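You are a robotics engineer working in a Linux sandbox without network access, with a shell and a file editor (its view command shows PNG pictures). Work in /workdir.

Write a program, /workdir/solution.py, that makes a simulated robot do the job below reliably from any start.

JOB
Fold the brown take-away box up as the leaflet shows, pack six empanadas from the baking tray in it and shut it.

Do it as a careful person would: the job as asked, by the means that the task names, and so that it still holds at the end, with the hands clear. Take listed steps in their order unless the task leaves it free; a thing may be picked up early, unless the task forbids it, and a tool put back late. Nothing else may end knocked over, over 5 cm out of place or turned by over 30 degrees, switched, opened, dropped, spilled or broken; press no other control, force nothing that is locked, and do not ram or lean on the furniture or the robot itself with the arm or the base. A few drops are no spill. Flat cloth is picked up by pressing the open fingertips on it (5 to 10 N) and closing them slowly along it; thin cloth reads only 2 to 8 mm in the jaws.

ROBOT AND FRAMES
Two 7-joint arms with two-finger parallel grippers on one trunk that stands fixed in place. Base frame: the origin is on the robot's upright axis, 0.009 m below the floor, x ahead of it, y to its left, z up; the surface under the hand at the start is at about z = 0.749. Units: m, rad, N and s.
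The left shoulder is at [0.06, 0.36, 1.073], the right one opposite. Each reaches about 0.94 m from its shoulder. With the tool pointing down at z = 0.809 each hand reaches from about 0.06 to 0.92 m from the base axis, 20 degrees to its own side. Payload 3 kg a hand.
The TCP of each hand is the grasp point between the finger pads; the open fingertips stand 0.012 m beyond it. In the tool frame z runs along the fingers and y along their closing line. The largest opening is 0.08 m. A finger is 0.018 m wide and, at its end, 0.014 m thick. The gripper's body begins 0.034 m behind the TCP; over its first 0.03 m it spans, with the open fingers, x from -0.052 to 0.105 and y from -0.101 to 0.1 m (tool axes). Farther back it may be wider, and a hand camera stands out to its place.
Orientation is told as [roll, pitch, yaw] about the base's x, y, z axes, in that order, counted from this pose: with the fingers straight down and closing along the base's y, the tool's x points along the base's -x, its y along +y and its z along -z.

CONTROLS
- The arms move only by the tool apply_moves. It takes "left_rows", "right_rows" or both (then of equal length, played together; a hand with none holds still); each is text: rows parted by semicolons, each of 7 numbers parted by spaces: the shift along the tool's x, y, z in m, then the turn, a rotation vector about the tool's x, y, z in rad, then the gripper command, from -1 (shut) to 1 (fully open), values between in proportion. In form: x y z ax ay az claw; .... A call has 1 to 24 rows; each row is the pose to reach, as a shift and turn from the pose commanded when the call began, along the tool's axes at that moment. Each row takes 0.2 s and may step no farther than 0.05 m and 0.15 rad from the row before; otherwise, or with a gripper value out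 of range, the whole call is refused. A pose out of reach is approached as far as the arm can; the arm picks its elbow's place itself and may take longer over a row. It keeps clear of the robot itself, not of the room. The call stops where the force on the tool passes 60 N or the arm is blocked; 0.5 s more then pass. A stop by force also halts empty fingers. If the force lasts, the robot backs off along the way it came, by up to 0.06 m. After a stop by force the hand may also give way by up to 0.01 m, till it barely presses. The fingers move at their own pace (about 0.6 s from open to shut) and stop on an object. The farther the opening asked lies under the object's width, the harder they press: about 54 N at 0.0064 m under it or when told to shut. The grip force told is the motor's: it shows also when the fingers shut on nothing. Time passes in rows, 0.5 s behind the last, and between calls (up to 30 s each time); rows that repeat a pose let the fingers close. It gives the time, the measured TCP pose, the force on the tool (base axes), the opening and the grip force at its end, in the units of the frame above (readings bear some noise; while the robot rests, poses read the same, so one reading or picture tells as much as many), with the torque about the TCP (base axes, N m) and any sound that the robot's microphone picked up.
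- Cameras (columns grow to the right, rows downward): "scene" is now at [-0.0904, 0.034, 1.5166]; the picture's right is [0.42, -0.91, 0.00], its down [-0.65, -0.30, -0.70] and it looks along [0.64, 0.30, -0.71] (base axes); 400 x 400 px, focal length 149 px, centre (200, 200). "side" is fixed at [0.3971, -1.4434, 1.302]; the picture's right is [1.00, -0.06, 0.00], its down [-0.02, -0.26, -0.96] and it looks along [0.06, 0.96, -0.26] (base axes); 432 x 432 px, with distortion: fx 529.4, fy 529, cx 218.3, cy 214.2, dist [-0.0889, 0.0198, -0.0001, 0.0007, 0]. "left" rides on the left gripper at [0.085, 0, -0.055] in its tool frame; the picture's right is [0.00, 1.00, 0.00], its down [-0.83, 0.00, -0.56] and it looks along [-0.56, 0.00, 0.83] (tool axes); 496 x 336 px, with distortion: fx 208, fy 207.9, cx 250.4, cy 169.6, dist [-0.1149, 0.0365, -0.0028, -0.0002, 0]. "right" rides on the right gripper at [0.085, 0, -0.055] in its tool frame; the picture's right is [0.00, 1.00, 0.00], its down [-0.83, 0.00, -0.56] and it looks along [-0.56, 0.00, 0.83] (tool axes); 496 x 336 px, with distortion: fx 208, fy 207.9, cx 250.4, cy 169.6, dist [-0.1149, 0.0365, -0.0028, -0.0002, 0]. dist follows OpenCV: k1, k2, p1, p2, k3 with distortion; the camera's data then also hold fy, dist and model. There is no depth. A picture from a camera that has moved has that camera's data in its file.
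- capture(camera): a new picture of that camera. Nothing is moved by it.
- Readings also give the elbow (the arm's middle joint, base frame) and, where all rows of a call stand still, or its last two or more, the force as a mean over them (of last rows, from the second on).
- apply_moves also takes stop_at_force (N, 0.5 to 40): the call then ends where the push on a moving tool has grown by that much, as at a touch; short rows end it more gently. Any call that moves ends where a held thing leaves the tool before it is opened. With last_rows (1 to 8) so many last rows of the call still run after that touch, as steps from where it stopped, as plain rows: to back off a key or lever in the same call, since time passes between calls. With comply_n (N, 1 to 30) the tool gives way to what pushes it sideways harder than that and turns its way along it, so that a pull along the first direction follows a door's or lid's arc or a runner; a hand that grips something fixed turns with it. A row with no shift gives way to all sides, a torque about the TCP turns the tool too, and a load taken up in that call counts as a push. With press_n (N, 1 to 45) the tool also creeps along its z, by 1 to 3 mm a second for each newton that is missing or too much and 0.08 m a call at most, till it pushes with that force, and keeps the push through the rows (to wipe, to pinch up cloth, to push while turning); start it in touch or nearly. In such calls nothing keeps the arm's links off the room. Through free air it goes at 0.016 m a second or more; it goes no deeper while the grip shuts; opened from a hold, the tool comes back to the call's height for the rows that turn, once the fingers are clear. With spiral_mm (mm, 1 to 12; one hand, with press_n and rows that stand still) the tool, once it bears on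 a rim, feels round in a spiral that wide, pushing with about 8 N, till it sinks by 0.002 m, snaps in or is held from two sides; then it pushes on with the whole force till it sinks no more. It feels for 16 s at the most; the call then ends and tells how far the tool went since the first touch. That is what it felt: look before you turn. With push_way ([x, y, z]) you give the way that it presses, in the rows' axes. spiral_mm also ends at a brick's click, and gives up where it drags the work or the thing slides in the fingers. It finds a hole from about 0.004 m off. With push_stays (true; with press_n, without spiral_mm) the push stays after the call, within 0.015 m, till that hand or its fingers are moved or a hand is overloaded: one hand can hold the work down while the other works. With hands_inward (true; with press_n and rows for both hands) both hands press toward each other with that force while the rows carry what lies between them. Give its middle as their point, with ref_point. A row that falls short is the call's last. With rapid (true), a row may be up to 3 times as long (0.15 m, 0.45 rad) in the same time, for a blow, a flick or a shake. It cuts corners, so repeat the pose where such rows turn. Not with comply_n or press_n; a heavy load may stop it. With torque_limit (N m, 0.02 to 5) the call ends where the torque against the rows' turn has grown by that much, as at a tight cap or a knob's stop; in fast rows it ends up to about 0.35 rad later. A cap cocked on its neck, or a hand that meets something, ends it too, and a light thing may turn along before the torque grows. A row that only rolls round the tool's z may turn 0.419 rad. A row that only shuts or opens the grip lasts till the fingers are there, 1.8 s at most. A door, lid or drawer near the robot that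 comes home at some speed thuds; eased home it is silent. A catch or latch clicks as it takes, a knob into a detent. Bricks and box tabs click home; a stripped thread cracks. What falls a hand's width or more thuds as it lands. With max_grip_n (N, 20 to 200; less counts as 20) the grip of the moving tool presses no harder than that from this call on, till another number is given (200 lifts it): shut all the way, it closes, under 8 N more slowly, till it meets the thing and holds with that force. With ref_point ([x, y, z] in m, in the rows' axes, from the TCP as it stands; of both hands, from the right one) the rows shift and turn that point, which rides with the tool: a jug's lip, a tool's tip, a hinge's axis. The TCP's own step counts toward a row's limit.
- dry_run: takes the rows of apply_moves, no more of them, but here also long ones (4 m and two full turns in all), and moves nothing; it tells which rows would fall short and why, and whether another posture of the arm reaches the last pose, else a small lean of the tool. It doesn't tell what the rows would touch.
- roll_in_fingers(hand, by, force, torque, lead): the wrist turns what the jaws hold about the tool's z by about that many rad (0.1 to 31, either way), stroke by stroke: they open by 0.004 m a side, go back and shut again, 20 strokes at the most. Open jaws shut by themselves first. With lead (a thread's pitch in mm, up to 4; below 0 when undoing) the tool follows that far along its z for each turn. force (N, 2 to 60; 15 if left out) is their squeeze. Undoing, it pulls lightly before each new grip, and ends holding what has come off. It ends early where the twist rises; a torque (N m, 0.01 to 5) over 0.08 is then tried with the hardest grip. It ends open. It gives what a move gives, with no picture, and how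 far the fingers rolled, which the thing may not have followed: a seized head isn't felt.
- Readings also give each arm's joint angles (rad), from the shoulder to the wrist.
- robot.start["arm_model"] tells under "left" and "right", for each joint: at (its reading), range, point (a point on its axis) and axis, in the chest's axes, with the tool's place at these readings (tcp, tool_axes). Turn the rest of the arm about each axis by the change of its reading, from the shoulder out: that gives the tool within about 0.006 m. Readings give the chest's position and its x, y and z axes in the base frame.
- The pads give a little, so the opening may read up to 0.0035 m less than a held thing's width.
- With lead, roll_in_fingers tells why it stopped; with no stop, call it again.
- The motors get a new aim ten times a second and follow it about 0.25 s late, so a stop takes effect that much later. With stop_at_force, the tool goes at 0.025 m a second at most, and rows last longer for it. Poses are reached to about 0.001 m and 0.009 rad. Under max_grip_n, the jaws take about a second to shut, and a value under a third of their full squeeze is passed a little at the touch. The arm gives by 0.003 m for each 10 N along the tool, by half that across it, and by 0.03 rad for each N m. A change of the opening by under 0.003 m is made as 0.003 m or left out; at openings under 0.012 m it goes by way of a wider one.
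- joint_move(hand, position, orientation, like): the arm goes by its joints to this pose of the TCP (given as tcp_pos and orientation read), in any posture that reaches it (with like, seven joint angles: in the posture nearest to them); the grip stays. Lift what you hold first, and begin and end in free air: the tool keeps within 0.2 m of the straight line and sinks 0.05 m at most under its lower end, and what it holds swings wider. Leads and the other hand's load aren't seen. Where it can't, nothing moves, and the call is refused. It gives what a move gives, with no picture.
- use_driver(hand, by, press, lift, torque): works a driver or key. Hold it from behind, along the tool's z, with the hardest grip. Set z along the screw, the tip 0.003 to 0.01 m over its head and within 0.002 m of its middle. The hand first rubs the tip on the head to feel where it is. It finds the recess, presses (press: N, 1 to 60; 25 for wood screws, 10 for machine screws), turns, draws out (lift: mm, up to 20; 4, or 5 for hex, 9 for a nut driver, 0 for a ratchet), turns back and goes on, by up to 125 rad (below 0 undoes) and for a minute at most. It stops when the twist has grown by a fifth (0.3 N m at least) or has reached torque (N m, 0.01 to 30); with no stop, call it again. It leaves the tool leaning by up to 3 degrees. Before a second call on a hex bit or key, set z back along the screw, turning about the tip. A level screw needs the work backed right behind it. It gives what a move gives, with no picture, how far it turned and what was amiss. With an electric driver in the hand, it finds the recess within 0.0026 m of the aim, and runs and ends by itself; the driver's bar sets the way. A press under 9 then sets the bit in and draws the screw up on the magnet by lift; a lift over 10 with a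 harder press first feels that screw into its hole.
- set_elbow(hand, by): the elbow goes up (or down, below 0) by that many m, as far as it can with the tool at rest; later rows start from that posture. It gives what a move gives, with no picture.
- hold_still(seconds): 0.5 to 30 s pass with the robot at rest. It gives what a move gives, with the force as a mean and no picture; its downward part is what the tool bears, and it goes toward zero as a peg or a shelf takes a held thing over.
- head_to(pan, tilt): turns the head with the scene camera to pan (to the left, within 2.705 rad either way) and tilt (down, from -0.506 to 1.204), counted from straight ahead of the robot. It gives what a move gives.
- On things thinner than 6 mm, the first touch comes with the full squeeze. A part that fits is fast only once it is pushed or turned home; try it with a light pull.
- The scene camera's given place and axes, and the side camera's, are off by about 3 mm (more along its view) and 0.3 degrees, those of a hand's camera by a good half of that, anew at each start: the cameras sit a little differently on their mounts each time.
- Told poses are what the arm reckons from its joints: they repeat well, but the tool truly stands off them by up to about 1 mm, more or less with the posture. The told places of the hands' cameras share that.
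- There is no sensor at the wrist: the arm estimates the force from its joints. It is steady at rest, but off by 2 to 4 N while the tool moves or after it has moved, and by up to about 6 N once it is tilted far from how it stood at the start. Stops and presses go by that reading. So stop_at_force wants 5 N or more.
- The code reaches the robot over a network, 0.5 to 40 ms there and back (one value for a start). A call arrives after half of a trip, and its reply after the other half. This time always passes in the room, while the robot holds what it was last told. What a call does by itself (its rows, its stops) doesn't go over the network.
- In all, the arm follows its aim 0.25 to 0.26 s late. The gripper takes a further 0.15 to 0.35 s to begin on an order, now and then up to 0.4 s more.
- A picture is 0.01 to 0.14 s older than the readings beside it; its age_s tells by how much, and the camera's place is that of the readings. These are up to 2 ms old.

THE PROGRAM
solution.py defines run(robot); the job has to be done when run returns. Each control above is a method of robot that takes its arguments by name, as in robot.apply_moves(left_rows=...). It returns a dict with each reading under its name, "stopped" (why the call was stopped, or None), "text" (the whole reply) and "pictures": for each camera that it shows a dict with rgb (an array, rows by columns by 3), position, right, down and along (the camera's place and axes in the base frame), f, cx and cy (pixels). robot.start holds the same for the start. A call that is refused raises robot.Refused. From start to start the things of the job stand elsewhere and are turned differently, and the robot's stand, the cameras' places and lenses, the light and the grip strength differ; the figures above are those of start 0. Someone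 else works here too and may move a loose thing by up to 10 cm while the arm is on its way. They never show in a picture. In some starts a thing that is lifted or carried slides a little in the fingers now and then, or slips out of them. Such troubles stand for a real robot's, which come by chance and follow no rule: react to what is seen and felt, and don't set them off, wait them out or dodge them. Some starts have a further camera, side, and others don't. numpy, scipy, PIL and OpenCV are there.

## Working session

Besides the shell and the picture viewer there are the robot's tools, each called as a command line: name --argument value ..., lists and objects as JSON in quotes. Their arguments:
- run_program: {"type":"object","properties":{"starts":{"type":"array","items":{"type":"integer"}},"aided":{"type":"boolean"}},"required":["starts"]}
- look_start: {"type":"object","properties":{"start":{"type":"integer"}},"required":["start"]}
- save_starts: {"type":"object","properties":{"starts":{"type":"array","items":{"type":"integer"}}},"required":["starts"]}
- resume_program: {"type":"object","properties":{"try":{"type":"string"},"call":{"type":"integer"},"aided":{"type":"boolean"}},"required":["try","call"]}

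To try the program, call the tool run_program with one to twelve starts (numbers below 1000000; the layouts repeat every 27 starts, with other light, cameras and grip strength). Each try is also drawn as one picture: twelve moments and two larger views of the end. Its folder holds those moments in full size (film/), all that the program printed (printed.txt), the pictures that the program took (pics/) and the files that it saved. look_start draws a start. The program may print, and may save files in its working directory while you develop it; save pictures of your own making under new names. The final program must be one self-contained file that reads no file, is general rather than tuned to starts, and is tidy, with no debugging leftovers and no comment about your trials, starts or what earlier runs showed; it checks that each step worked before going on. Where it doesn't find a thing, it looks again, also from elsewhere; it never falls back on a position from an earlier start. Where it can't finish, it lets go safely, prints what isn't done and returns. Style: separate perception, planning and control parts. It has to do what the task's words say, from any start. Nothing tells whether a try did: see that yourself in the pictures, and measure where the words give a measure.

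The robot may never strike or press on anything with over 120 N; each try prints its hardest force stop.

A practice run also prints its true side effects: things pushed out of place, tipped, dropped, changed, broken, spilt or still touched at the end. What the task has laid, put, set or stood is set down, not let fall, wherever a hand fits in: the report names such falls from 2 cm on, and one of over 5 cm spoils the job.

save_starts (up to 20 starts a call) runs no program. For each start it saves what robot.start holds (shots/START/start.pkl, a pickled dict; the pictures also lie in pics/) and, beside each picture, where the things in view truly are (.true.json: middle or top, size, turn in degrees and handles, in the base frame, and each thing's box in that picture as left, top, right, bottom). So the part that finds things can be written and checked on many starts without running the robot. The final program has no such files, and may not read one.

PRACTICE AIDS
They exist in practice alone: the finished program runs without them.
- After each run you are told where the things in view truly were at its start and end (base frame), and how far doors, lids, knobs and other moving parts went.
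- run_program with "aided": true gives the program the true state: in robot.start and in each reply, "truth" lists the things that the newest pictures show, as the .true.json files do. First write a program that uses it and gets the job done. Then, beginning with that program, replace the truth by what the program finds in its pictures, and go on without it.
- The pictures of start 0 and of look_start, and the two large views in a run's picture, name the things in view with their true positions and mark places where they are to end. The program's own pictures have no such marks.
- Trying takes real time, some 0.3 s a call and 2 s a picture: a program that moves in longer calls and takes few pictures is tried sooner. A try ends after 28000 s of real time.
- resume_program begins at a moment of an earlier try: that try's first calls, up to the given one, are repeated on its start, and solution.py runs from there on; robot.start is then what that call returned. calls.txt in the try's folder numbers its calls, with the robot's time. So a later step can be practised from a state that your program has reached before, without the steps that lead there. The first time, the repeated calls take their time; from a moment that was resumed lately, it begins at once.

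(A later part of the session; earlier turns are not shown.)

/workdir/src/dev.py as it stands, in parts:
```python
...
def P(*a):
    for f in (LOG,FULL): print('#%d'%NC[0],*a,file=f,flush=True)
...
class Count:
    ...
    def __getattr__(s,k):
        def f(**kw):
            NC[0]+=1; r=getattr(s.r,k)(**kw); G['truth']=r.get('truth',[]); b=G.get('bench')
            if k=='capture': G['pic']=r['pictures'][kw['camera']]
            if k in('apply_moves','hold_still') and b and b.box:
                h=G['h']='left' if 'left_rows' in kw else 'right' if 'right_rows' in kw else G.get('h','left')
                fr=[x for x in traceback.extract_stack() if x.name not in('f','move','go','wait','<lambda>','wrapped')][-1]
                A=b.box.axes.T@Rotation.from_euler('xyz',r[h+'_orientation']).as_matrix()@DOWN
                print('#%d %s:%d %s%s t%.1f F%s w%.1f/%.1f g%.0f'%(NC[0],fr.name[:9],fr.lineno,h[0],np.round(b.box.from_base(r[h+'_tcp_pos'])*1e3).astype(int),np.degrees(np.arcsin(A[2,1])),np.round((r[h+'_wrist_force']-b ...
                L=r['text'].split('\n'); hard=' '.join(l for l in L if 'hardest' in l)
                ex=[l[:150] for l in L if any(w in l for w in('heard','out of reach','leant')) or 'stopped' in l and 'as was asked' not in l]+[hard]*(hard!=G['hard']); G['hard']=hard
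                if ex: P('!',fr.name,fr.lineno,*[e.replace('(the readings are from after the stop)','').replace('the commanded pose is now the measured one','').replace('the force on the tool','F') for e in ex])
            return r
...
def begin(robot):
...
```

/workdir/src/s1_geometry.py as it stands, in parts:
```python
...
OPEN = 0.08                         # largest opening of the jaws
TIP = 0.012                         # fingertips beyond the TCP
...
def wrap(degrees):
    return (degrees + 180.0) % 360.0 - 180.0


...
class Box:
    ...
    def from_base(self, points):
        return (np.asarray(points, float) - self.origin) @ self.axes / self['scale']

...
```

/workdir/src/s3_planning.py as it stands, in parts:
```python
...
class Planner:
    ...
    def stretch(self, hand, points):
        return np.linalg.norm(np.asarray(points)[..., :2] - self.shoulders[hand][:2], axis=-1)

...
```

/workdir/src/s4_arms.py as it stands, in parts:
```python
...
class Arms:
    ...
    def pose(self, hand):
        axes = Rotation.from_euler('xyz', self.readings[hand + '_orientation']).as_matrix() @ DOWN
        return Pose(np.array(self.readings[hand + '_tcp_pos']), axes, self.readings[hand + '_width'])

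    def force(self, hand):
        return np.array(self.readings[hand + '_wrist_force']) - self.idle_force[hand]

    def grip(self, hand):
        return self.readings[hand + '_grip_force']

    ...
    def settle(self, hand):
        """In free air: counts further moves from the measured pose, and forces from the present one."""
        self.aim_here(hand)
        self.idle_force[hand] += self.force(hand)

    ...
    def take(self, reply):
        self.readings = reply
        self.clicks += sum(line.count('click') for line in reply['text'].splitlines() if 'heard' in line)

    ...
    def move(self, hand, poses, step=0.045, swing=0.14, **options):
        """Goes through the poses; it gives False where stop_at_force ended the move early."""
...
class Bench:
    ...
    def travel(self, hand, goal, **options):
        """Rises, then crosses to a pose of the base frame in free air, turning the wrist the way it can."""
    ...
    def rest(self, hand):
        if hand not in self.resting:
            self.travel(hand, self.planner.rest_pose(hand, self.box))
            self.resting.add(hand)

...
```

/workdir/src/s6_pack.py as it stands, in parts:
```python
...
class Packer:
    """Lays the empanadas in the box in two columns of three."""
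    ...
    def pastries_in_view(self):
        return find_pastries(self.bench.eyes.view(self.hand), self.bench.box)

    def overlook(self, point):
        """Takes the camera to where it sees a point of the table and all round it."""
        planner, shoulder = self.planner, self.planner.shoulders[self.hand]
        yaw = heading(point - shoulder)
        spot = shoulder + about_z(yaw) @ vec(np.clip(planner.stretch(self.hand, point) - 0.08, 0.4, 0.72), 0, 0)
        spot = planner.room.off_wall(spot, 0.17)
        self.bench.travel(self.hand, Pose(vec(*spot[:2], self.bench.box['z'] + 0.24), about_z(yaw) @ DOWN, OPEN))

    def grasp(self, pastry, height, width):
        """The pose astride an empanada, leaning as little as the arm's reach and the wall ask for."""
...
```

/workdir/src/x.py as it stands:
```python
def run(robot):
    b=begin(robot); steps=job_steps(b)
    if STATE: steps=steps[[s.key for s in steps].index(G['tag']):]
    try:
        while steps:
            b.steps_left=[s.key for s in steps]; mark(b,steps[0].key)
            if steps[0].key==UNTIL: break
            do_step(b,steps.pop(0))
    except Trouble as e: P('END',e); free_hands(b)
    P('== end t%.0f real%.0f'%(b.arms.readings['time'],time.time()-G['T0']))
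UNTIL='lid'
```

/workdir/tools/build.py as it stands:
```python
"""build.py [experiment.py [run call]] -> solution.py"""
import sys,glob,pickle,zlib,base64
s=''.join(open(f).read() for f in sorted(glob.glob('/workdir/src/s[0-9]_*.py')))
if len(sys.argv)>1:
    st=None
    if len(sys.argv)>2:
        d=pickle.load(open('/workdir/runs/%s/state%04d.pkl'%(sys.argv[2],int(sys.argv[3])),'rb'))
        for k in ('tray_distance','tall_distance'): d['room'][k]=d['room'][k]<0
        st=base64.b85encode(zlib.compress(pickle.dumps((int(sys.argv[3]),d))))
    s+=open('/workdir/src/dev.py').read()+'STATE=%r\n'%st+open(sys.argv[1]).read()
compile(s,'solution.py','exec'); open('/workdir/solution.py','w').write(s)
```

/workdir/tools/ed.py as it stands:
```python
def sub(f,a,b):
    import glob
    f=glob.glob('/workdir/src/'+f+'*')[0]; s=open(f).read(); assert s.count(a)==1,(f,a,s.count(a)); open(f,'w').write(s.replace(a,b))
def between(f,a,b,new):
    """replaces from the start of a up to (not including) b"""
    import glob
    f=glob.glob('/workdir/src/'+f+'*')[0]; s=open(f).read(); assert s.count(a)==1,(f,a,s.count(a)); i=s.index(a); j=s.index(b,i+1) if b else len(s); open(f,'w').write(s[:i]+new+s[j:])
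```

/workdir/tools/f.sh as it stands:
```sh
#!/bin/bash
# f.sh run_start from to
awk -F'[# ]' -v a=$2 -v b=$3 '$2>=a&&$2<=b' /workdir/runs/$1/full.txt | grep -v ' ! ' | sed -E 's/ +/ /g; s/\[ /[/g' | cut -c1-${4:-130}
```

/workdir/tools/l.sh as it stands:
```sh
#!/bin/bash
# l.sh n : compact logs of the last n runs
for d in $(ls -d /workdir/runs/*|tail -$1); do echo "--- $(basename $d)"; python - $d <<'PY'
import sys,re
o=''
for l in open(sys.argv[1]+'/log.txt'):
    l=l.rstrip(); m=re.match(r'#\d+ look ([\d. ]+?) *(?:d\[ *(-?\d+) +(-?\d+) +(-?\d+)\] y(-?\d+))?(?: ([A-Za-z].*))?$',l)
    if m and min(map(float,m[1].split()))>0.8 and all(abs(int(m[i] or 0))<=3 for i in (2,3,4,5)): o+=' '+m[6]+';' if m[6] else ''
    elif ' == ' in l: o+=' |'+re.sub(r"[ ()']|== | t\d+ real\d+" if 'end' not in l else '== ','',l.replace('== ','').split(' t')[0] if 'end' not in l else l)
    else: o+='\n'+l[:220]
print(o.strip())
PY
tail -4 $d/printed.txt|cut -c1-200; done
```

resume_program --try "051_start6" --call 597 --aided true

```text
start 6: the program crashed; ended at 920 s after 21 calls; force stops 3, the hardest at 63 N; side effects: none; picture: runs/057_start6/film.png
truly, at the start (base frame, m): brown take-away box middle [0.631, -0.024, 0.733], turned -178.0 degrees; empanada middle [0.632, 0.304, 0.747], turned 165.0 degrees; brown take-away box inside top [0.631, -0.026, 0.734], turned -178.0 degrees; empanada middle [0.649, 0.382, 0.747], turned 172.0 degrees; empanada middle [0.866, 0.335, 0.747], turned 171.0 degrees; empanada middle [0.758, 0.358, 0.747], turned 163.0 degrees; empanada middle [0.741, 0.281, 0.747], turned 170.0 degrees; empanada middle [0.85, 0.258, 0.747], turned 166.0 degrees; brown take-away box right side middle [0.498, -0.03, 0.733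], turned to 0.0 degrees (shut 90.0, open 0.0); brown take-away box front wall middle [0.625, 0.108, 0.733], turned to -0.0 degrees (shut 90.0, open 0.0); brown take-away box right front ear middle [0.493, 0.102, 0.733], turned to -0.0 degrees (shut 90.0, open 0.0); brown take-away box wall top middle [0.624, 0.137, 0.733], turned to -0.0 degrees (shut 90.0, open 0.0); brown take-away box inner wall middle [0.623, 0.165, 0.733], turned to -0.0 degrees (shut 90.0, open 0.0); brown take-away box back wall middle [0.636, -0.156, 0.733], turned to -0.0 degrees (shut 90.0, open 0.0); brown take-away box right back ear middle [0.504, -0.161, 0.733], turned to 0.0 degrees (shut 90.0, open 0.0); brown take-away box left side middle [0.763, -0.019, 0.733], turned to 0.0 degrees (shut 90.0, open 0.0)
truly, at the end (base frame, m): brown take-away box middle [0.629, -0.046, 0.733], turned -179.0 degrees; empanada middle [0.677, -0.001, 0.746], turned -178.0 degrees; brown take-away box inside top [0.629, -0.048, 0.734], turned -179.0 degrees; empanada middle [0.649, 0.382, 0.747], turned 172.0 degrees; empanada middle [0.866, 0.335, 0.747], turned 171.0 degrees; empanada middle [0.758, 0.358, 0.747], turned 163.0 degrees; empanada middle [0.741, 0.281, 0.747], turned 170.0 degrees; empanada middle [0.85, 0.258, 0.747], turned 166.0 degrees; brown take-away box right side middle [0.522, -0.049, 0.759], turned to 88.9 degrees (shut 90.0, open 0.0); brown take-away box wall top middle [0.626, 0.057, 0.786], turned to 82.4 degrees (shut 90.0, open 0.0); brown take-away box inner wall middle [0.626, 0.053, 0.76], turned to 96.8 degrees (shut 90.0, open 0.0); brown take-away box right front ear middle [0.549, 0.055, 0.759], turned to 89.6 degrees (shut 90.0, open 0.0); brown take-away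 box front wall middle [0.626, 0.059, 0.759], turned to 89.5 degrees (shut 90.0, open 0.0); brown take-away box right back ear middle [0.553, -0.152, 0.759], turned to 87.8 degrees (shut 90.0, open 0.0); brown take-away box left side middle [0.735, -0.044, 0.759], turned to 88.9 degrees (shut 90.0, open 0.0); brown take-away box left front ear middle [0.704, 0.058, 0.759], turned to 89.6 degrees (shut 90.0, open 0.0)
truly, parts that move: brown take-away box right side turns from 90 (shut) to 0 (open) degrees: 0 at the start, 0 to 144.8 on the way, 88.9 at the end; brown take-away box front wall turns from 90 (shut) to 0 (open) degrees: -0 at the start, -0.1 to 91.4 on the way, 89.5 at the end; brown take-away box right front ear turns from 90 (shut) to 0 (open) degrees: -0 at the start, -20.3 to 153.1 on the way, 89.6 at the end; brown take-away box wall top turns from 90 (shut) to 0 (open) degrees: -0 at the start, -0.2 to 84.3 on the way, 82.4 at the end; brown take-away box inner wall turns from 90 (shut) to 0 (open) degrees: -0 at the start, -0 to 124.3 on the way, 96.8 at the end; brown take-away box back wall turns from 90 (shut) to 0 (open) degrees: -0 at the start, -1.3 to 1.1 on the way, -0 at the end; brown take-away box right back ear turns from 90 (shut) to 0 (open) degrees: 0 at the start, -20.2 to 153 on the way, 87.8 at the end; brown take-away box left side turns from 90 (shut) to 0 (open) degrees: 0 at the start, 0 to 135.8 on the way, 88.9 at the end
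Traceback (most recent call last):
  File "solution.py", line 1403, in run
    do_step(b,steps.pop(0))
    ~~~~~~~^^^^^^^^^^^^^^^^
  File "solution.py", line 1297, in do_step
    step.action()
    ~~~~~~~~~~~^^
  File "solution.py", line 1273, in <lambda>
    Step('pack', 'pack the empanadas', lambda: Packer(bench).pack()),
                                               ~~~~~~~~~~~~~~~~~~^^
  File "solution.py", line 1247, in pack
    P(emp())
      ^^^
NameError: name 'emp' is not defined
```

```bash
cd /workdir && tools/l.sh 1
```

```text
--- 057_start6
|#597pack
#598 ! travel 818 stops so far: 3, the hardest at 63 N
#610 pick True 0.09420665433425113 0.04657669305924517 0.045576693059245166 5.1
#613 carried 0.8955223880597015 5.4 d[ 2 -2 -1] y0
  File "solution.py", line 1247, in pack
    P(emp())
      ^^^
NameError: name 'emp' is not defined
```

```bash
cd /workdir && cat >> src/dev.py <<'E'
def emp():
    b=G['bench']; return ' '.join('(%d,%d,%d y%d%s)'%(*np.round(b.box.from_base(t['centre'])*1e3),wrap(t['yaw']-b.box['yaw']),' t%d'%t['tilt'] if t['tilt']>2 else '') for t in G['truth'] if t['name']=='empanada' and b.box.from_base(t['centre'])[1]<0.2)
E
python - <<'E'
exec(open('/workdir/tools/ed.py').read())
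sub('dev',"if x.name not in('f','move','go','wait','<lambda>','wrapped')","if x.name not in('f','move','go','wait','<lambda>','wrapped','travel','hover')")
E
python tools/build.py src/x.py 051_start6 597
```

```text
(no output)
```

resume_program --try "051_start6" --call 597 --aided true

```text
start 6: the program ran to its end; ended at 1190 s after 189 calls; force stops 0; side effects: empanada broken; empanada broken; empanada was dropped, not set down; empanada was let fall 6 cm into its place; picture: runs/058_start6/film.png
truly, at the start (base frame, m): brown take-away box middle [0.631, -0.024, 0.733], turned -178.0 degrees; empanada middle [0.632, 0.304, 0.747], turned 165.0 degrees; brown take-away box inside top [0.631, -0.026, 0.734], turned -178.0 degrees; empanada middle [0.649, 0.382, 0.747], turned 172.0 degrees; empanada middle [0.866, 0.335, 0.747], turned 171.0 degrees; empanada middle [0.758, 0.358, 0.747], turned 163.0 degrees; empanada middle [0.741, 0.281, 0.747], turned 170.0 degrees; empanada middle [0.85, 0.258, 0.747], turned 166.0 degrees; brown take-away box right side middle [0.498, -0.03, 0.733], turned to 0.0 degrees (shut 90.0, open 0.0); brown take-away box front wall middle [0.625, 0.108, 0.733], turned to -0.0 degrees (shut 90.0, open 0.0); brown take-away box right front ear middle [0.493, 0.102, 0.733], turned to -0.0 degrees (shut 90.0, open 0.0); brown take-away box wall top middle [0.624, 0.137, 0.733], turned to -0.0 degrees (shut 90.0, open 0.0); brown take-away box inner wall middle [0.623, 0.165, 0.733], turned to -0.0 degrees (shut 90.0, open 0.0); brown take-away box back wall middle [0.636, -0.156, 0.733], turned to -0.0 degrees (shut 90.0, open 0.0); brown take-away box right back ear middle [0.504, -0.161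, 0.733], turned to 0.0 degrees (shut 90.0, open 0.0); brown take-away box left side middle [0.763, -0.019, 0.733], turned to 0.0 degrees (shut 90.0, open 0.0)
truly, at the end (base frame, m): brown take-away box middle [0.63, -0.047, 0.733], turned -179.0 degrees; empanada middle [0.676, -0.001, 0.746], turned -178.0 degrees; brown take-away box inside top [0.63, -0.048, 0.734], turned -179.0 degrees; empanada middle [0.692, -0.074, 0.745], turned -154.0 degrees; empanada middle [0.683, -0.039, 0.754], turned -168.0 degrees; empanada middle [0.581, 0.015, 0.746], turned 178.0 degrees; empanada middle [0.585, -0.052, 0.746], turned -179.0 degrees; empanada middle [0.866, 0.335, 0.747], turned 171.0 degrees; brown take-away box right side middle [0.523, -0.049, 0.759], turned to 88.9 degrees (shut 90.0, open 0.0); brown take-away box wall top middle [0.628, 0.056, 0.786], turned to 82.4 degrees (shut 90.0, open 0.0); brown take-away box inner wall middle [0.628, 0.053, 0.76], turned to 96.8 degrees (shut 90.0, open 0.0); brown take-away box right front ear middle [0.55, 0.054, 0.759], turned to 89.6 degrees (shut 90.0, open 0.0); brown take-away box front wall middle [0.628, 0.059, 0.759], turned to 89.5 degrees (shut 90.0, open 0.0); brown take-away box right back ear middle [0.554, -0.152, 0.759], turned to 87.8 degrees (shut 90.0, open 0.0); brown take-away box left side middle [0.737, -0.044, 0.759], turned to 88.9 degrees (shut 90.0, open 0.0); brown take-away box left back ear middle [0.711, -0.148, 0.759], turned to 89.0 degrees (shut 90.0, open 0.0)
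truly, parts that move: brown take-away box right side turns from 90 (shut) to 0 (open) degrees: 0 at the start, 0 to 88.9 on the way, 88.9 at the end; brown take-away box front wall turns from 90 (shut) to 0 (open) degrees: -0 at the start, -0 to 89.5 on the way, 89.5 at the end; brown take-away box right front ear turns from 90 (shut) to 0 (open) degrees: -0 at the start, -0 to 89.6 on the way, 89.6 at the end; brown take-away box wall top turns from 90 (shut) to 0 (open) degrees: -0 at the start, -0 to 82.4 on the way, 82.4 at the end; brown take-away box inner wall turns from 90 (shut) to 0 (open) degrees: -0 at the start, -0 to 96.8 on the way, 96.8 at the end; brown take-away box back wall turns from 90 (shut) to 0 (open) degrees: -0 at the start, -0 to -0 on the way, 0 at the end; brown take-away box right back ear turns from 90 (shut) to 0 (open) degrees: 0 at the start, 0 to 87.8 on the way, 87.8 at the end; brown take-away box left side turns from 90 (shut) to 0 (open) degrees: 0 at the start, 0 to 88.9 on the way, 88.9 at the end
```

```bash
cd /workdir && tools/l.sh 1
```

```text
--- 058_start6
|#597pack
#598 ! rest 827 stops so far: 3, the hardest at 63 N
#614 pick True 0.09449289208766437 0.0468175054976286 0.0448175054976286 2.8
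#617 carried 0.8823529411764706 2.9 d[ 3 -3 -1] y0 E++ 91(0);
#622 (48,42,13 y-178)
#633 ! pick 1201 stopped in row 4 (left hand): the held thing left the tool;
#636 ! pick 1201 stopped in row 4 (left hand): the held thing left the tool;
#639 pick True 0.09412464113963992 0.04670070027189116 0.0443175054976286 4.3
#641 ! place 1213 stopped in row 24 (left hand): the held thing left the tool;
#643 carried 0.9710144927536232 0.0 d[ 1 -2 -1] y0
#648 (48,44,13 y-178) (60,-14,12 y-156)
#663 ! pick 1201 stopped in row 2 (left hand): the held thing left the tool;
#676 pick True 0.09381730112511788 0.04680146880195496 0.041817505497628596 5.2
#679 carried 0.9176470588235294 5.2 d[ 3 -4 -1] y-0
#684 (47,43,13 y-179) (62,-31,12 y-155) (53,3,21 y-169 t34)
#695 ! pick 1201 stopped in row 5 (left hand): the held thing left the tool;
#696 pick True 0.0940729892444595 0.04647904153801399 0.042317505497628596 5.2
#699 carried 0.9726027397260274 5.0 d[ 1 -1 -1] y0
#707 (47,44,13 y-179) (62,-30,12 y-155) (53,5,21 y-169 t34) (-49,42,13 y-179)
#740 pick False 0.09617494871957544 0.04785745380085532 0.042317505497628596 0.0
#744 carried 0.9788732394366197 0.0 d[ 0  0 -1] y-0
#750 (47,43,13 y-179) (62,-30,12 y-155) (53,4,21 y-169 t34) (-49,42,13 y-179)
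#765 ! pick 1201 stopped in row 5 (left hand): the held thing left the tool;
#778 pick True 0.09291081175848215 0.04632005683349996 0.039817505497628594 4.2
#781 carried 0.9821428571428571 3.7 d[ 0 -1 -1] y0
#786 (47,43,13 y-179) (62,-30,12 y-155) (54,5,21 y-169 t34) (-47,61,13 y176) (-45,-6,13 y179) |#786lid |#786 end t1190 real205
```

```bash
cd /workdir && tools/f.sh 058_start6 605 682 80| grep -v '^#[0-9]* look'; echo; tools/f.sh 058_start6 712 742 80
```

```text
#605 pick:1188 l[10 350 87] t0.2 F[0 -1 1] w80.0/80.0 g0 S+=89 S-=89
#607 pick:1197 l[9 349 51] t-0.3 F[1 2 -1] w59.0/58.8 g0 
#608 pick:1198 l[9 348 23] t-0.3 F[1 2 -1] w59.0/58.8 g0 
#609 pick:1200 l[9 348 22] t-0.3 F[2 2 0] w51.0/50.8 g0 
#610 pick:1201 l[9 348 22] t-0.3 F[2 2 0] w46.2/45.8 g1 
#611 pick:1200 l[9 348 22] t-0.3 F[2 2 0] w50.2/50.3 g0 
#612 pick:1201 l[9 348 22] t-0.3 F[2 2 0] w45.6/45.3 g2 
#613 pick:1200 l[9 348 22] t-0.3 F[2 2 0] w49.6/49.8 g0 
#614 pick:1201 l[9 348 22] t-0.3 F[2 2 0] w45.2/44.8 g3 
#614 pick True 0.09449289208766437 0.0468175054976286 0.0448175054976286 2.8
#615 place:1212 l[9 348 55] t-0.3 F[0 2 -2] w45.2/44.8 g2 
#616 place:1213 l[48 42 82] t-0.4 F[1 1 0] w45.2/44.8 g3 E+-=89 E--=88
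#617 carried 0.8823529411764706 2.9 d[3 -3 -1] y0
#618 place:1217 l[48 42 24] t-0.5 F[0 0 -1] w45.2/44.8 g3 
#619 place:1218 l[48 42 24] t-0.4 F[0 0 -1] w51.2/50.8 g0 
#620 place:1219 l[48 42 92] t-0.4 F[-1 1 0] w51.2/50.8 g0 
#621 pack:1245 l[-40 0 171] t0.0 F[1 2 0] w80.0/80.0 g0 
#622 (48,42,13 y-178)
#623 overlook:1171 l[60 367 239] t-0.3 F[-2 -1 -1] w80.0/80.0 g0 
#628 pick:1188 l[28 424 86] t-0.2 F[1 0 -2] w80.0/80.0 g0 
#630 pick:1197 l[28 424 53] t-0.0 F[0 0 0] w58.0/58.3 g0 
#631 pick:1198 l[28 424 23] t-0.0 F[0 0 2] w58.0/58.3 g0 
#632 pick:1200 l[29 424 23] t-0.0 F[-2 -1 1] w50.0/50.3 g0 
#633 pick:1201 l[28 424 23] t-0.0 F[-2 -1 0] w45.4/45.3 g2 
#634 pick:1201 l[29 424 23] t-0.1 F[-3 -1 2] w45.4/45.3 g2 
#635 pick:1200 l[28 423 23] t-0.1 F[-2 -1 1] w49.4/49.8 g0 
#636 pick:1201 l[29 423 22] t-0.1 F[0 -2 2] w44.9/44.8 g3 
#637 pick:1201 l[29 423 22] t-0.1 F[-1 -2 2] w44.9/44.8 g2 
#638 pick:1200 l[28 423 22] t-0.1 F[-1 0 0] w49.0/49.3 g0 
#639 pick:1201 l[28 423 22] t-0.1 F[-1 0 0] w44.8/44.3 g4 
#639 pick True 0.09412464113963992 0.04670070027189116 0.0443175054976286 4.3
#640 place:1212 l[28 423 54] t-0.1 F[-2 -1 0] w44.8/44.3 g4 
#641 place:1213 l[48 8 81] t0.1 F[-2 2 0] w43.9/44.3 g0 
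#642 place:1213 l[48 -48 81] t0.1 F[-1 0 -1] w43.9/44.3 g0 
#643 carried 0.9710144927536232 0.0 d[1 -2 -1] y0
#644 place:1217 l[49 -49 33] t0.6 F[-4 1 15] w44.1/44.3 g1 d[1 -3 -1] y0
#645 place:1218 l[49 -49 34] t1.2 F[-3 0 0] w49.9/50.3 g0 
#646 place:1219 l[48 -48 92] t0.0 F[-2 0 -1] w50.0/50.3 g0 
#647 pack:1245 l[-40 0 170] t-0.2 F[-2 -1 3] w80.0/80.0 g0 
#648 (48,44,13 y-178) (60,-14,12 y-156)
#649 spread:1228 l[47 -5 71] t0.2 F[1 1 -2] w0.0/0.0 g37 
#650 spread:1229 l[49 -6 32] t-0.2 F[-1 3 12] w0.0/0.0 g37 d[2 -2 -1] y0
#651 spread:1231 l[49 -6 34] t-0.5 F[2 1 -4] w54.8/54.7 g0 
#652 spread:1232 l[48 -5 91] t-0.1 F[2 0 -2] w36.9/36.7 g0 
#653 overlook:1171 l[59 367 241] t0.2 F[0 2 -2] w80.0/80.0 g0 
#658 pick:1188 l[114 326 87] t-0.0 F[1 0 2] w80.0/80.0 g0 
#660 pick:1197 l[117 324 52] t0.0 F[0 -1 -2] w58.0/57.8 g0 
#661 pick:1198 l[116 324 22] t0.0 F[-1 -1 -2] w58.0/57.8 g0 
#662 pick:1200 l[116 323 22] t0.0 F[-1 -1 -1] w50.0/49.8 g0 
#663 pick:1201 l[116 323 22] t0.0 F[-1 -1 -2] w38.5/44.8 g17 
#664 pick:1201 l[116 323 22] t0.0 F[-1 -1 -1] w45.0/44.8 g0 
#665 pick:1200 l[116 324 22] t0.0 F[0 -1 -2] w49.0/49.3 g0 
#666 pick:1201 l[116 324 22] t0.0 F[0 -1 -2] w44.0/44.3 g0 
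#667 pick:1200 l[116 324 22] t0.0 F[0 -1 -2] w49.0/48.8 g0 
#668 pick:1201 l[116 324 22] t0.0 F[0 -1 -2] w44.0/43.8 g0 
#669 pick:1200 l[116 324 22] t0.0 F[0 -1 -2] w48.0/48.3 g0 
#670 pick:1201 l[116 324 22] t0.0 F[0 -1 -2] w43.0/43.3 g0 
#671 pick:1200 l[116 324 22] t0.0 F[0 -1 -2] w48.0/47.8 g0 
#672 pick:1201 l[116 324 22] t0.0 F[0 -1 -2] w43.0/42.8 g0 
#673 pick:1200 l[116 324 22] t0.0 F[0 -1 -2] w47.0/47.3 g0 
#674 pick:1201 l[116 324 22] t0.0 F[0 -1 -2] w42.3/42.3 g1 
#675 pick:1200 l[116 324 22] t0.0 F[0 -1 -2] w47.3/46.8 g0 
#676 pick:1201 l[116 324 22] t0.0 F[0 -1 -3] w40.8/41.8 g5 
#676 pick True 0.09381730112511788 0.04680146880195496 0.041817505497628596 5.2
#677 place:1212 l[116 324 55] t0.0 F[0 0 -2] w40.8/41.8 g5 
#678 place:1213 l[48 -5 81] t0.3 F[1 -1 -2] w40.8/41.8 g5 
#679 carried 0.9176470588235294 5.2 d[3 -4 -1] y-0
#680 place:1217 l[49 -6 32] t-0.6 F[-4 2 12] w40.5/41.8 g4 
#681 place:1218 l[50 -7 33] t-0.1 F[1 0 0] w47.6/47.8 g0 
#682 place:1219 l[48 -5 91] t0.0 F[0 1 -2] w47.6/47.8 g0 

#713 pick:1188 l[220 299 87] t-0.1 F[0 0 3] w79.9/80.0 g0 
#715 pick:1197 l[222 296 53] t-0.0 F[1 -1 -2] w55.9/55.8 g0 
#716 pick:1198 l[222 298 22] t0.0 F[-1 1 0] w55.9/55.8 g0 
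#717 pick:1200 l[222 297 22] t0.0 F[0 1 -1] w47.9/47.8 g0 
#718 pick:1201 l[222 297 22] t0.0 F[0 1 0] w42.9/42.8 g0 
#719 pick:1200 l[222 297 22] t0.0 F[0 1 0] w46.9/47.3 g0 
#720 pick:1201 l[222 297 22] t0.0 F[0 1 -1] w41.9/42.3 g0 
#721 pick:1200 l[222 297 22] t0.0 F[0 1 -1] w46.9/46.8 g0 
#722 pick:1201 l[222 297 22] t0.0 F[0 1 0] w41.9/41.8 g0 
#723 pick:1200 l[222 297 22] t0.0 F[0 1 0] w45.9/46.3 g0 
#724 pick:1201 l[222 297 22] t0.0 F[0 1 0] w40.9/41.3 g0 
#725 pick:1200 l[222 297 22] t0.0 F[0 1 0] w45.9/45.8 g0 
#726 pick:1201 l[222 297 22] t0.0 F[0 1 0] w40.9/40.8 g0 
#727 pick:1200 l[222 297 22] t0.0 F[0 1 -1] w44.9/45.3 g0 
#728 pick:1201 l[222 297 22] t0.0 F[0 1 0] w39.9/40.3 g0 
#729 pick:1200 l[222 297 22] t0.0 F[0 1 0] w44.9/44.8 g0 
#730 pick:1201 l[222 297 22] t0.0 F[0 1 -1] w39.9/39.8 g0 
#731 pick:1200 l[222 297 22] t0.0 F[0 1 0] w43.9/44.3 g0 
#732 pick:1201 l[222 297 22] t0.0 F[0 1 0] w38.9/39.3 g0 
#733 pick:1200 l[222 297 22] t0.0 F[0 1 0] w43.9/43.8 g0 
#734 pick:1201 l[222 297 22] t0.0 F[0 1 0] w38.9/38.8 g0 
#735 pick:1200 l[222 297 22] t0.0 F[0 1 0] w42.9/43.3 g0 
#736 pick:1201 l[222 297 22] t0.0 F[0 1 0] w38.0/38.3 g0 
#737 pick:1200 l[222 297 22] t0.0 F[0 1 0] w42.9/42.8 g0 
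#738 pick:1201 l[222 297 22] t0.0 F[0 1 0] w38.0/37.8 g0 
#739 pick:1200 l[222 297 22] t0.0 F[0 1 0] w41.9/42.3 g0 
#740 pick:1201 l[222 297 22] t0.0 F[0 1 0] w36.9/37.3 g0 
#740 pick False 0.09617494871957544 0.04785745380085532 0.042317505497628596 0.0
#741 place:1212 l[222 298 54] t0.0 F[2 -1 -1] w36.9/37.3 g0 
#742 place:1213 l[-49 44 79] t-0.1 F[0 1 -1] w36.9/37.3 g0 
```

```bash
cd /workdir
cat > src/x3.py <<'E'
def raw(b,h,w,n=1):
    r=b.robot.apply_moves(**{h+'_rows':';'.join(['0 0 0 0 0 0 %.5f'%(w/0.04-1)]*n)}); b.arms.take(r); b.arms.aim[h]=b.arms.aim[h]._replace(width=w)
    return '%.1f>%.1f/%.1f%s'%(w*1e3,r[h+'_width']*1e3,r[h+'_grip_force'],'S'+re.search(r'row (\d+)',r['stopped'])[1] if r['stopped'] else '')
def run(robot):
    b=begin(robot); pk=Packer(b); h=pk.hand; a=b.arms; b.rest('right'); pk.overlook(b.planner.room.tray)
    L=sorted(pk.pastries_in_view(),key=lambda p:b.planner.stretch(h,p.middle)); P(len(L))
    for i,p in enumerate(L[:4]):
        b.travel(h,pk.grasp(p,0.075,OPEN)); p=min(pk.pastries_in_view(),key=lambda s:np.linalg.norm(s.middle-p.middle)); W=(p.width+p.length/2)/2
        t=min((t for t in G['truth'] if t['name']=='empanada'),key=lambda t:np.linalg.norm(t['centre']-p.middle))
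        a.move(h,[pk.grasp(p,z,W+0.006) for z in (0.075,0.075,0.075,0.03)]); a.settle(h); o=''
        for z in (0.011,0.008,0.005,0.002,0.0,-0.002):
            a.move(h,[pk.grasp(p,z,None)],0.005); o+=' %.1f/%.0f'%((a.pose(h).pos[2]-TIP-b.box['z'])*1e3,a.force(h)[2])
        z0=t['foot_top_z'][0]-b.box['z']
        P('W %.1f'%(W*1e3),t['size'],'foot %.1f'%(z0*1e3),o)
        for dz in ((0.009,0.007,0.005,0.003,0.001) if i==0 else (0.003,)):
            a.move(h,[pk.grasp(p,z0+dz,None)],0.005); w=W; o=''
            for k in range(7):
                s=raw(b,h,w); g=a.grip(h); o+=' '+s if g>0.5 else ' .'; w=a.pose(h).width; raw(b,h,w+0.004); w-=0.001
                if g>2.5: break
            P('dz',dz,o)
        w+=0.0005
        if i:
            o=''
            for k in range(10): o+=' '+raw(b,h,w,(1,1,5,5)[i]).split('>')[1]; raw(b,h,w+(0,0.005,0.005,0.0035)[i],(1,1,5,5)[i])
            P('rep %.1f'%(w*1e3),o)
        a.move(h,[pk.grasp(p,0.075,None)])
    P('t',a.readings['time'])
E
python tools/build.py src/x3.py
```

```text
(no output)
```

run_program --starts '[1,10,21]' --aided true

```text
start 1: the program ran to its end; ended at 221 s after 188 calls; force stops 0; side effects: none; picture: runs/059_start1/film.png
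truly, at the start (base frame, m): brown take-away box middle [0.662, 0.118, 0.751], turned 157.0 degrees; empanada middle [0.708, 0.47, 0.764], turned -20.0 degrees; brown take-away box inside top [0.661, 0.116, 0.752], turned 157.0 degrees; empanada middle [0.493, 0.456, 0.764], turned -14.0 degrees; empanada middle [0.685, 0.397, 0.764], turned -13.0 degrees; empanada middle [0.516, 0.529, 0.764], turned -19.0 degrees; empanada middle [0.589, 0.427, 0.764], turned -22.0 degrees; empanada middle [0.612, 0.499, 0.764], turned -15.0 degrees; brown take-away box right back ear middle [0.489, 0.047, 0.751], turned to 0.0 degrees (shut 90.0, open 0.0); brown take-away box right lid wing middle [0.447, -0.078, 0.751], turned to 0.0 degrees (shut 90.0, open 0.0); brown take-away box back wall middle [0.611, -0.004, 0.751], turned to -0.0 degrees (shut 90.0, open 0.0); brown take-away box lid middle [0.562, -0.122, 0.751], turned to 0.0 degrees (shut 90.0, open 0.0); brown take-away box right side middle [0.539, 0.169, 0.751], turned to 0.0 degrees (shut 90.0, open 0.0); baking tray middle [0.601, 0.463, 0.754], turned 73.0 degrees; brown take-away box right front ear middle [0.59, 0.291, 0.751], turned to -0.0 degrees (shut 90.0, open 0.0); brown take-away box lid flap middle [0.515, -0.236, 0.751], turned to 0.0 degrees (shut 90.0, open 0.0)
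truly, at the end (base frame, m): brown take-away box middle [0.662, 0.118, 0.751], turned 157.0 degrees; empanada middle [0.709, 0.47, 0.764], turned -20.0 degrees; brown take-away box inside top [0.661, 0.116, 0.752], turned 157.0 degrees; empanada middle [0.497, 0.456, 0.764], turned -12.0 degrees; empanada middle [0.686, 0.397, 0.764], turned -13.0 degrees; empanada middle [0.517, 0.528, 0.764], turned -20.0 degrees; empanada middle [0.591, 0.427, 0.764], turned -23.0 degrees; empanada middle [0.613, 0.499, 0.764], turned -16.0 degrees; baking tray middle [0.602, 0.464, 0.754], turned 73.0 degrees; brown take-away box right front ear middle [0.59, 0.291, 0.751], turned to -0.0 degrees (shut 90.0, open 0.0); brown take-away box inner wall middle [0.735, 0.293, 0.751], turned to -0.0 degrees (shut 90.0, open 0.0); brown take-away box wall top middle [0.724, 0.267, 0.751], turned to -0.0 degrees (shut 90.0, open 0.0); brown take-away box front wall middle [0.712, 0.24, 0.751], turned to -0.0 degrees (shut 90.0, open 0.0); brown take-away box right side middle [0.539, 0.169, 0.751], turned to 0.0 degrees (shut 90.0, open 0.0); brown take-away box left front ear middle [0.835, 0.189, 0.751], turned to -0.0 degrees (shut 90.0, open 0.0); brown take-away box lid flap middle [0.515, -0.236, 0.751], turned to 0.0 degrees (shut 90.0, open 0.0)
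truly, parts that move: brown take-away box right back ear turns from 90 (shut) to 0 (open) degrees: 0 at the start, 0 to 0 on the way, 0 at the end; brown take-away box right lid wing turns from 90 (shut) to 0 (open) degrees: 0 at the start, 0 to 0 on the way, 0 at the end; brown take-away box back wall turns from 90 (shut) to 0 (open) degrees: -0 at the start, -0 to -0 on the way, -0 at the end; brown take-away box lid turns from 90 (shut) to 0 (open) degrees: 0 at the start, 0 to 0 on the way, 0 at the end; brown take-away box right side turns from 90 (shut) to 0 (open) degrees: 0 at the start, 0 to 0 on the way, 0 at the end; brown take-away box right front ear turns from 90 (shut) to 0 (open) degrees: -0 at the start, -0 to -0 on the way, -0 at the end; brown take-away box lid flap turns from 90 (shut) to 0 (open) degrees: 0 at the start, 0 to 0 on the way, 0 at the end; brown take-away box left lid wing turns from 90 (shut) to 0 (open) degrees: 0 at the start, 0 to 0 on the way, 0 at the end

start 10: the program ran to its end; ended at 246 s after 219 calls; force stops 0; side effects: empanada broken; empanada broken; empanada broken; empanada broken; picture: runs/059_start10/film.png
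truly, at the start (base frame, m): brown take-away box middle [0.511, 0.181, 0.734], turned 175.0 degrees; empanada middle [0.326, 0.559, 0.749], turned -168.0 degrees; brown take-away box inside top [0.511, 0.18, 0.736], turned 175.0 degrees; empanada middle [0.338, 0.48, 0.749], turned -175.0 degrees; empanada middle [0.551, 0.592, 0.749], turned -169.0 degrees; empanada middle [0.563, 0.513, 0.749], turned -174.0 degrees; empanada middle [0.45, 0.496, 0.749], turned -170.0 degrees; empanada middle [0.439, 0.575, 0.749], turned -177.0 degrees; brown take-away box back wall middle [0.499, 0.05, 0.734], turned to -0.0 degrees (shut 90.0, open 0.0); brown take-away box lid middle [0.487, -0.077, 0.734], turned to 0.0 degrees (shut 90.0, open 0.0); brown take-away box right back ear middle [0.367, 0.062, 0.734], turned to 0.0 degrees (shut 90.0, open 0.0); baking tray middle [0.445, 0.535, 0.738], turned -82.0 degrees; brown take-away box left back ear middle [0.63, 0.038, 0.734], turned to 0.0 degrees (shut 90.0, open 0.0); brown take-away box right lid wing middle [0.364, -0.07, 0.734], turned to 0.0 degrees (shut 90.0, open 0.0); brown take-away box left lid wing middle [0.609, -0.092, 0.734], turned to 0.0 degrees (shut 90.0, open 0.0); brown take-away box right side middle [0.379, 0.193, 0.734], turned to 0.0 degrees (shut 90.0, open 0.0)
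truly, at the end (base frame, m): brown take-away box middle [0.511, 0.181, 0.734], turned 175.0 degrees; empanada middle [0.326, 0.559, 0.749], turned -166.0 degrees; brown take-away box inside top [0.511, 0.18, 0.736], turned 175.0 degrees; empanada middle [0.348, 0.508, 0.749], turned -172.0 degrees; empanada middle [0.551, 0.592, 0.749], turned -169.0 degrees; empanada middle [0.563, 0.513, 0.749], turned -175.0 degrees; empanada middle [0.449, 0.496, 0.749], turned -174.0 degrees; empanada middle [0.439, 0.576, 0.749], turned -178.0 degrees; baking tray middle [0.445, 0.535, 0.738], turned -82.0 degrees; brown take-away box inner wall middle [0.528, 0.37, 0.734], turned to -0.0 degrees (shut 90.0, open 0.0); brown take-away box wall top middle [0.525, 0.342, 0.734], turned to -0.0 degrees (shut 90.0, open 0.0); brown take-away box front wall middle [0.523, 0.313, 0.734], turned to -0.0 degrees (shut 90.0, open 0.0); brown take-away box left front ear middle [0.655, 0.3, 0.734], turned to -0.0 degrees (shut 90.0, open 0.0); brown take-away box right front ear middle [0.391, 0.325, 0.734], turned to -0.0 degrees (shut 90.0, open 0.0); box leaflet middle [0.826, 0.291, 0.866], turned -78.0 degrees; brown take-away box left side middle [0.643, 0.169, 0.734], turned to 0.0 degrees (shut 90.0, open 0.0)
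truly, parts that move: brown take-away box back wall turns from 90 (shut) to 0 (open) degrees: -0 at the start, -0 to -0 on the way, -0 at the end; brown take-away box lid turns from 90 (shut) to 0 (open) degrees: 0 at the start, 0 to 0 on the way, 0 at the end; brown take-away box right back ear turns from 90 (shut) to 0 (open) degrees: 0 at the start, 0 to 0 on the way, 0 at the end; brown take-away box left back ear turns from 90 (shut) to 0 (open) degrees: 0 at the start, 0 to 0 on the way, 0 at the end; brown take-away box right lid wing turns from 90 (shut) to 0 (open) degrees: 0 at the start, 0 to 0 on the way, 0 at the end; brown take-away box left lid wing turns from 90 (shut) to 0 (open) degrees: 0 at the start, 0 to 0 on the way, 0 at the end; brown take-away box right side turns from 90 (shut) to 0 (open) degrees: 0 at the start, 0 to 0 on the way, 0 at the end; brown take-away box inner wall turns from 90 (shut) to 0 (open) degrees: -0 at the start, -0 to -0 on the way, -0 at the end

start 21: the program ran to its end; ended at 271 s after 214 calls; force stops 0; side effects: none; picture: runs/059_start21/film.png
truly, at the start (base frame, m): brown take-away box middle [0.606, 0.156, 0.739], turned -162.0 degrees; empanada middle [0.677, 0.636, 0.753], turned 13.0 degrees; brown take-away box inside top [0.606, 0.155, 0.74], turned -162.0 degrees; empanada middle [0.57, 0.605, 0.753], turned 18.0 degrees; empanada middle [0.699, 0.562, 0.753], turned 20.0 degrees; empanada middle [0.591, 0.53, 0.753], turned 11.0 degrees; empanada middle [0.462, 0.573, 0.753], turned 14.0 degrees; empanada middle [0.484, 0.499, 0.753], turned 19.0 degrees; brown take-away box right back ear middle [0.519, -0.009, 0.739], turned to 0.0 degrees (shut 90.0, open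 0.0); brown take-away box back wall middle [0.646, 0.03, 0.739], turned to -0.0 degrees (shut 90.0, open 0.0); brown take-away box right side middle [0.479, 0.116, 0.739], turned to 0.0 degrees (shut 90.0, open 0.0); baking tray middle [0.581, 0.568, 0.742], turned 106.0 degrees; brown take-away box right lid wing middle [0.567, -0.132, 0.739], turned to 0.0 degrees (shut 90.0, open 0.0); brown take-away box lid middle [0.684, -0.091, 0.739], turned to 0.0 degrees (shut 90.0, open 0.0); brown take-away box left back ear middle [0.772, 0.071, 0.739], turned to 0.0 degrees (shut 90.0, open 0.0); brown take-away box left side middle [0.732, 0.196, 0.739], turned to 0.0 degrees (shut 90.0, open 0.0)
truly, at the end (base frame, m): brown take-away box middle [0.606, 0.156, 0.739], turned -162.0 degrees; empanada middle [0.678, 0.636, 0.753], turned 13.0 degrees; brown take-away box inside top [0.606, 0.155, 0.74], turned -162.0 degrees; empanada middle [0.571, 0.604, 0.753], turned 18.0 degrees; empanada middle [0.7, 0.562, 0.753], turned 20.0 degrees; empanada middle [0.592, 0.53, 0.753], turned 11.0 degrees; empanada middle [0.463, 0.573, 0.753], turned 14.0 degrees; empanada middle [0.486, 0.498, 0.753], turned 19.0 degrees; baking tray middle [0.581, 0.568, 0.742], turned 106.0 degrees; brown take-away box inner wall middle [0.549, 0.337, 0.739], turned to -0.0 degrees (shut 90.0, open 0.0); brown take-away box wall top middle [0.557, 0.31, 0.739], turned to -0.0 degrees (shut 90.0, open 0.0); brown take-away box left front ear middle [0.692, 0.322, 0.739], turned to -0.0 degrees (shut 90.0, open 0.0); brown take-away box front wall middle [0.566, 0.282, 0.739], turned to -0.0 degrees (shut 90.0, open 0.0); scrap tray middle [0.678, -0.566, 0.749], turned -89.0 degrees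; brown take-away box right front ear middle [0.44, 0.242, 0.739], turned to -0.0 degrees (shut 90.0, open 0.0); brown take-away box left side middle [0.732, 0.196, 0.739], turned to 0.0 degrees (shut 90.0, open 0.0)
truly, parts that move: brown take-away box right back ear turns from 90 (shut) to 0 (open) degrees: 0 at the start, 0 to 0 on the way, 0 at the end; brown take-away box back wall turns from 90 (shut) to 0 (open) degrees: -0 at the start, -0 to -0 on the way, -0 at the end; brown take-away box right side turns from 90 (shut) to 0 (open) degrees: 0 at the start, 0 to 0 on the way, 0 at the end; brown take-away box right lid wing turns from 90 (shut) to 0 (open) degrees: 0 at the start, 0 to 0 on the way, 0 at the end; brown take-away box lid turns from 90 (shut) to 0 (open) degrees: 0 at the start, 0 to 0 on the way, 0 at the end; brown take-away box left back ear turns from 90 (shut) to 0 (open) degrees: 0 at the start, 0 to 0 on the way, 0 at the end; brown take-away box left side turns from 90 (shut) to 0 (open) degrees: 0 at the start, 0 to 0 on the way, 0 at the end; brown take-away box inner wall turns from 90 (shut) to 0 (open) degrees: -0 at the start, -0 to -0 on the way, -0 at the end
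```

```bash
cd /workdir && tools/l.sh 3 | grep -v ' ! '
```

```text
--- 059_start1
#8 survey [0.6626 0.1185 0.7504] yaw-23 scale 1.0000 d[ 0 -1  0] y-0 {'left': 2, 'right': 2}
#12 6
#21 W 46.5 [0.092, 0.046, 0.022] foot 3.6  10.5/0 7.4/-1 5.1/0 3.5/5 3.5/11 3.4/16
#36 dz 0.009  . . . 44.1>44.4/2.3 43.4>41.5/0.6 40.5>40.8/1.0 39.8>40.1/1.4
#51 dz 0.007  . . . . . . 41.0>41.3/1.0
#56 dz 0.005  . 44.1>43.4/7.1S1
#65 dz 0.003  . . 45.6>45.8/2.0 44.8>44.4/6.2S1
#74 dz 0.001  . . . 45.3>44.4/7.3
#84 W 46.1 [0.092, 0.046, 0.022] foot 3.6  11.4/1 8.3/0 6.0/1 3.6/3 3.6/8 3.6/12
#91 dz 0.003  . 45.1>45.6/1.8 44.6>45.1/3.2
#111 rep 44.6  45.1/4.0 44.2/7.0S1 45.1/4.0 44.4/7.1S1 45.1/3.7 41.3/32.5S1 45.1/3.9 44.9/4.2 44.2/7.1S1 45.1/3.5
#121 W 46.6 [0.092, 0.046, 0.022] foot 3.6  10.9/1 7.9/-1 4.8/1 3.7/2 3.6/7 3.6/11
#128 dz 0.003  . . 45.1>45.6/2.6
#148 rep 45.1  44.4/6.3 44.4/7.7 44.4/6.8 44.4/6.5 44.4/6.8 44.4/7.0 44.4/6.6 44.4/7.1 44.4/7.0 44.4/6.7
#158 W 46.5 [0.092, 0.046, 0.022] foot 3.6  11.7/-0 8.9/-1 5.8/1 3.7/2 3.6/7 3.4/11
#167 dz 0.003  . . 45.1>45.6/1.9 44.6>45.1/3.2
#187 rep 44.6  45.1/4.5 44.2/7.5 45.1/3.6 41.3/32.3S5 45.1/3.5 44.9/3.7 44.2/7.0S5 45.1/3.3 44.2/7.7 45.1/3.8
#188 t 221.1
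--- 059_start10
#8 survey [0.5109 0.1826 0.7327] yaw-5 scale 1.0000 d[ 0 -2  0] y0 {'left': 2, 'right': 2}
#12 5
#24 W 42.3 [0.084, 0.042, 0.023] foot 4.3  10.7/-1 7.8/-1 4.8/0 4.4/9 4.4/16 4.4/22
#33 dz 0.009  . . 40.1>40.3/2.2 39.3>38.2/6.3S1
#40 dz 0.007  . 41.3>41.3/1.0 40.3>39.3/6.3S1
#55 dz 0.005  . . 41.3>41.3/1.3 . . . .
#70 dz 0.003  . . . . . . .
#85 dz 0.001  . . . . . . .
#98 W 42.5 [0.084, 0.042, 0.023] foot 4.3  11.2/0 8.2/-0 5.3/1 4.3/5 4.2/10 4.2/17
#113 dz 0.003  . . . . . 37.1>37.3/0.9 36.3>36.7/2.6
#133 rep 36.2  35.4/5.4 35.1/6.6 36.4/1.9 35.0/6.5S1 36.4/2.5S1 35.2/6.0S1 36.5/2.1 35.1/6.8 36.4/2.1 35.1/6.7S1
#146 W 42.1 [0.084, 0.042, 0.023] foot 4.3  10.8/1 7.1/0 5.2/-0 4.2/5 4.2/11 4.2/16
#161 dz 0.003  . . . . . 36.8>37.1/2.2 36.1>36.5/2.8
#181 rep 36.0  35.4/6.5S1 35.4/7.2S2 35.4/7.3S3 35.4/6.4S3 35.2/7.5S3 35.4/6.9S1 35.4/7.1S2 35.2/7.6S1 35.2/7.1S1 35.2/7.6S3
#191 W 42.4 [0.084, 0.042, 0.023] foot 4.3  10.7/-0 7.2/1 4.4/0 4.0/7 4.0/12 4.0/16
#198 dz 0.003  42.4>42.0/1.0 41.0>41.2/0.6 40.2>39.3/6.1S1
#218 rep 38.8  38.7/8.8S3 39.4/5.0 39.3/5.5 39.0/7.8S5 39.0/0.1 39.0/0.1 39.0/0.1 39.0/0.2 39.0/0.0 39.0/0.0
#219 t 245.8
--- 059_start21
#8 survey [0.6069 0.1577 0.7376] yaw18 scale 1.0000 d[-1 -1  0] y0 {'left': 2, 'right': 2}
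#14 6
#23 W 42.1 [0.083, 0.042, 0.023] foot 3.4  11.2/1 8.2/2 5.3/1 4.2/6 4.1/12 4.1/16
#30 dz 0.009  . . 39.9>36.4/14.2S1
#45 dz 0.007  . . . . 38.9>39.2/0.6 38.2>38.8/1.1 37.8>38.5/1.7
#60 dz 0.005  . . . . 38.5>38.8/0.6 37.8>38.5/1.7 37.5>38.1/1.9
#75 dz 0.003  . . . . . 37.8>38.5/1.5 37.5>38.1/1.8
#90 dz 0.001  . . . . 38.5>38.8/0.9 37.8>38.5/1.7 37.5>38.1/1.1
#100 W 41.8 [0.083, 0.042, 0.023] foot 3.4  10.1/1 7.3/1 4.4/0 4.0/7 3.9/13 3.9/16
#115 dz 0.003  . . 40.3>40.9/1.7 39.9>40.9/1.8 39.9>40.6/2.1 39.6>40.6/2.3 39.6>40.6/2.3
#135 rep 40.1  37.4/16.2S1 40.3/1.0 40.3/0.4 40.6/0.6 39.9/1.2 40.3/0.9 40.3/0.3 40.6/0.6 38.8/3.7 40.3/0.4
#145 W 42.4 [0.083, 0.042, 0.023] foot 3.4  11.4/2 8.4/2 5.3/2 4.1/5 4.1/10 4.1/14
#158 dz 0.003  . 41.0>41.3/0.6 40.3>40.9/0.7 39.9>40.6/1.8 39.6>40.3/2.2 39.3>40.3/2.7
#178 rep 39.8  40.3/2.4 36.7/16.1S3 39.9/0.9 38.5/3.0 39.9/0.6 40.3/0.8 38.5/4.1 39.9/0.7 40.3/0.1 38.5/3.6
#188 W 41.9 [0.083, 0.042, 0.023] foot 3.4  11.1/2 8.2/2 5.5/1 4.2/6 4.2/10 4.2/15
#193 dz 0.003  . 40.6>39.9/3.0
#213 rep 39.4  36.4/16.5S4 39.5/0.6 39.5/0.5 39.5/0.1 39.5/0.1 39.5/0.0 39.5/0.1 39.5/0.0 39.5/0.1 39.5/0.0
#214 t 270.9
```

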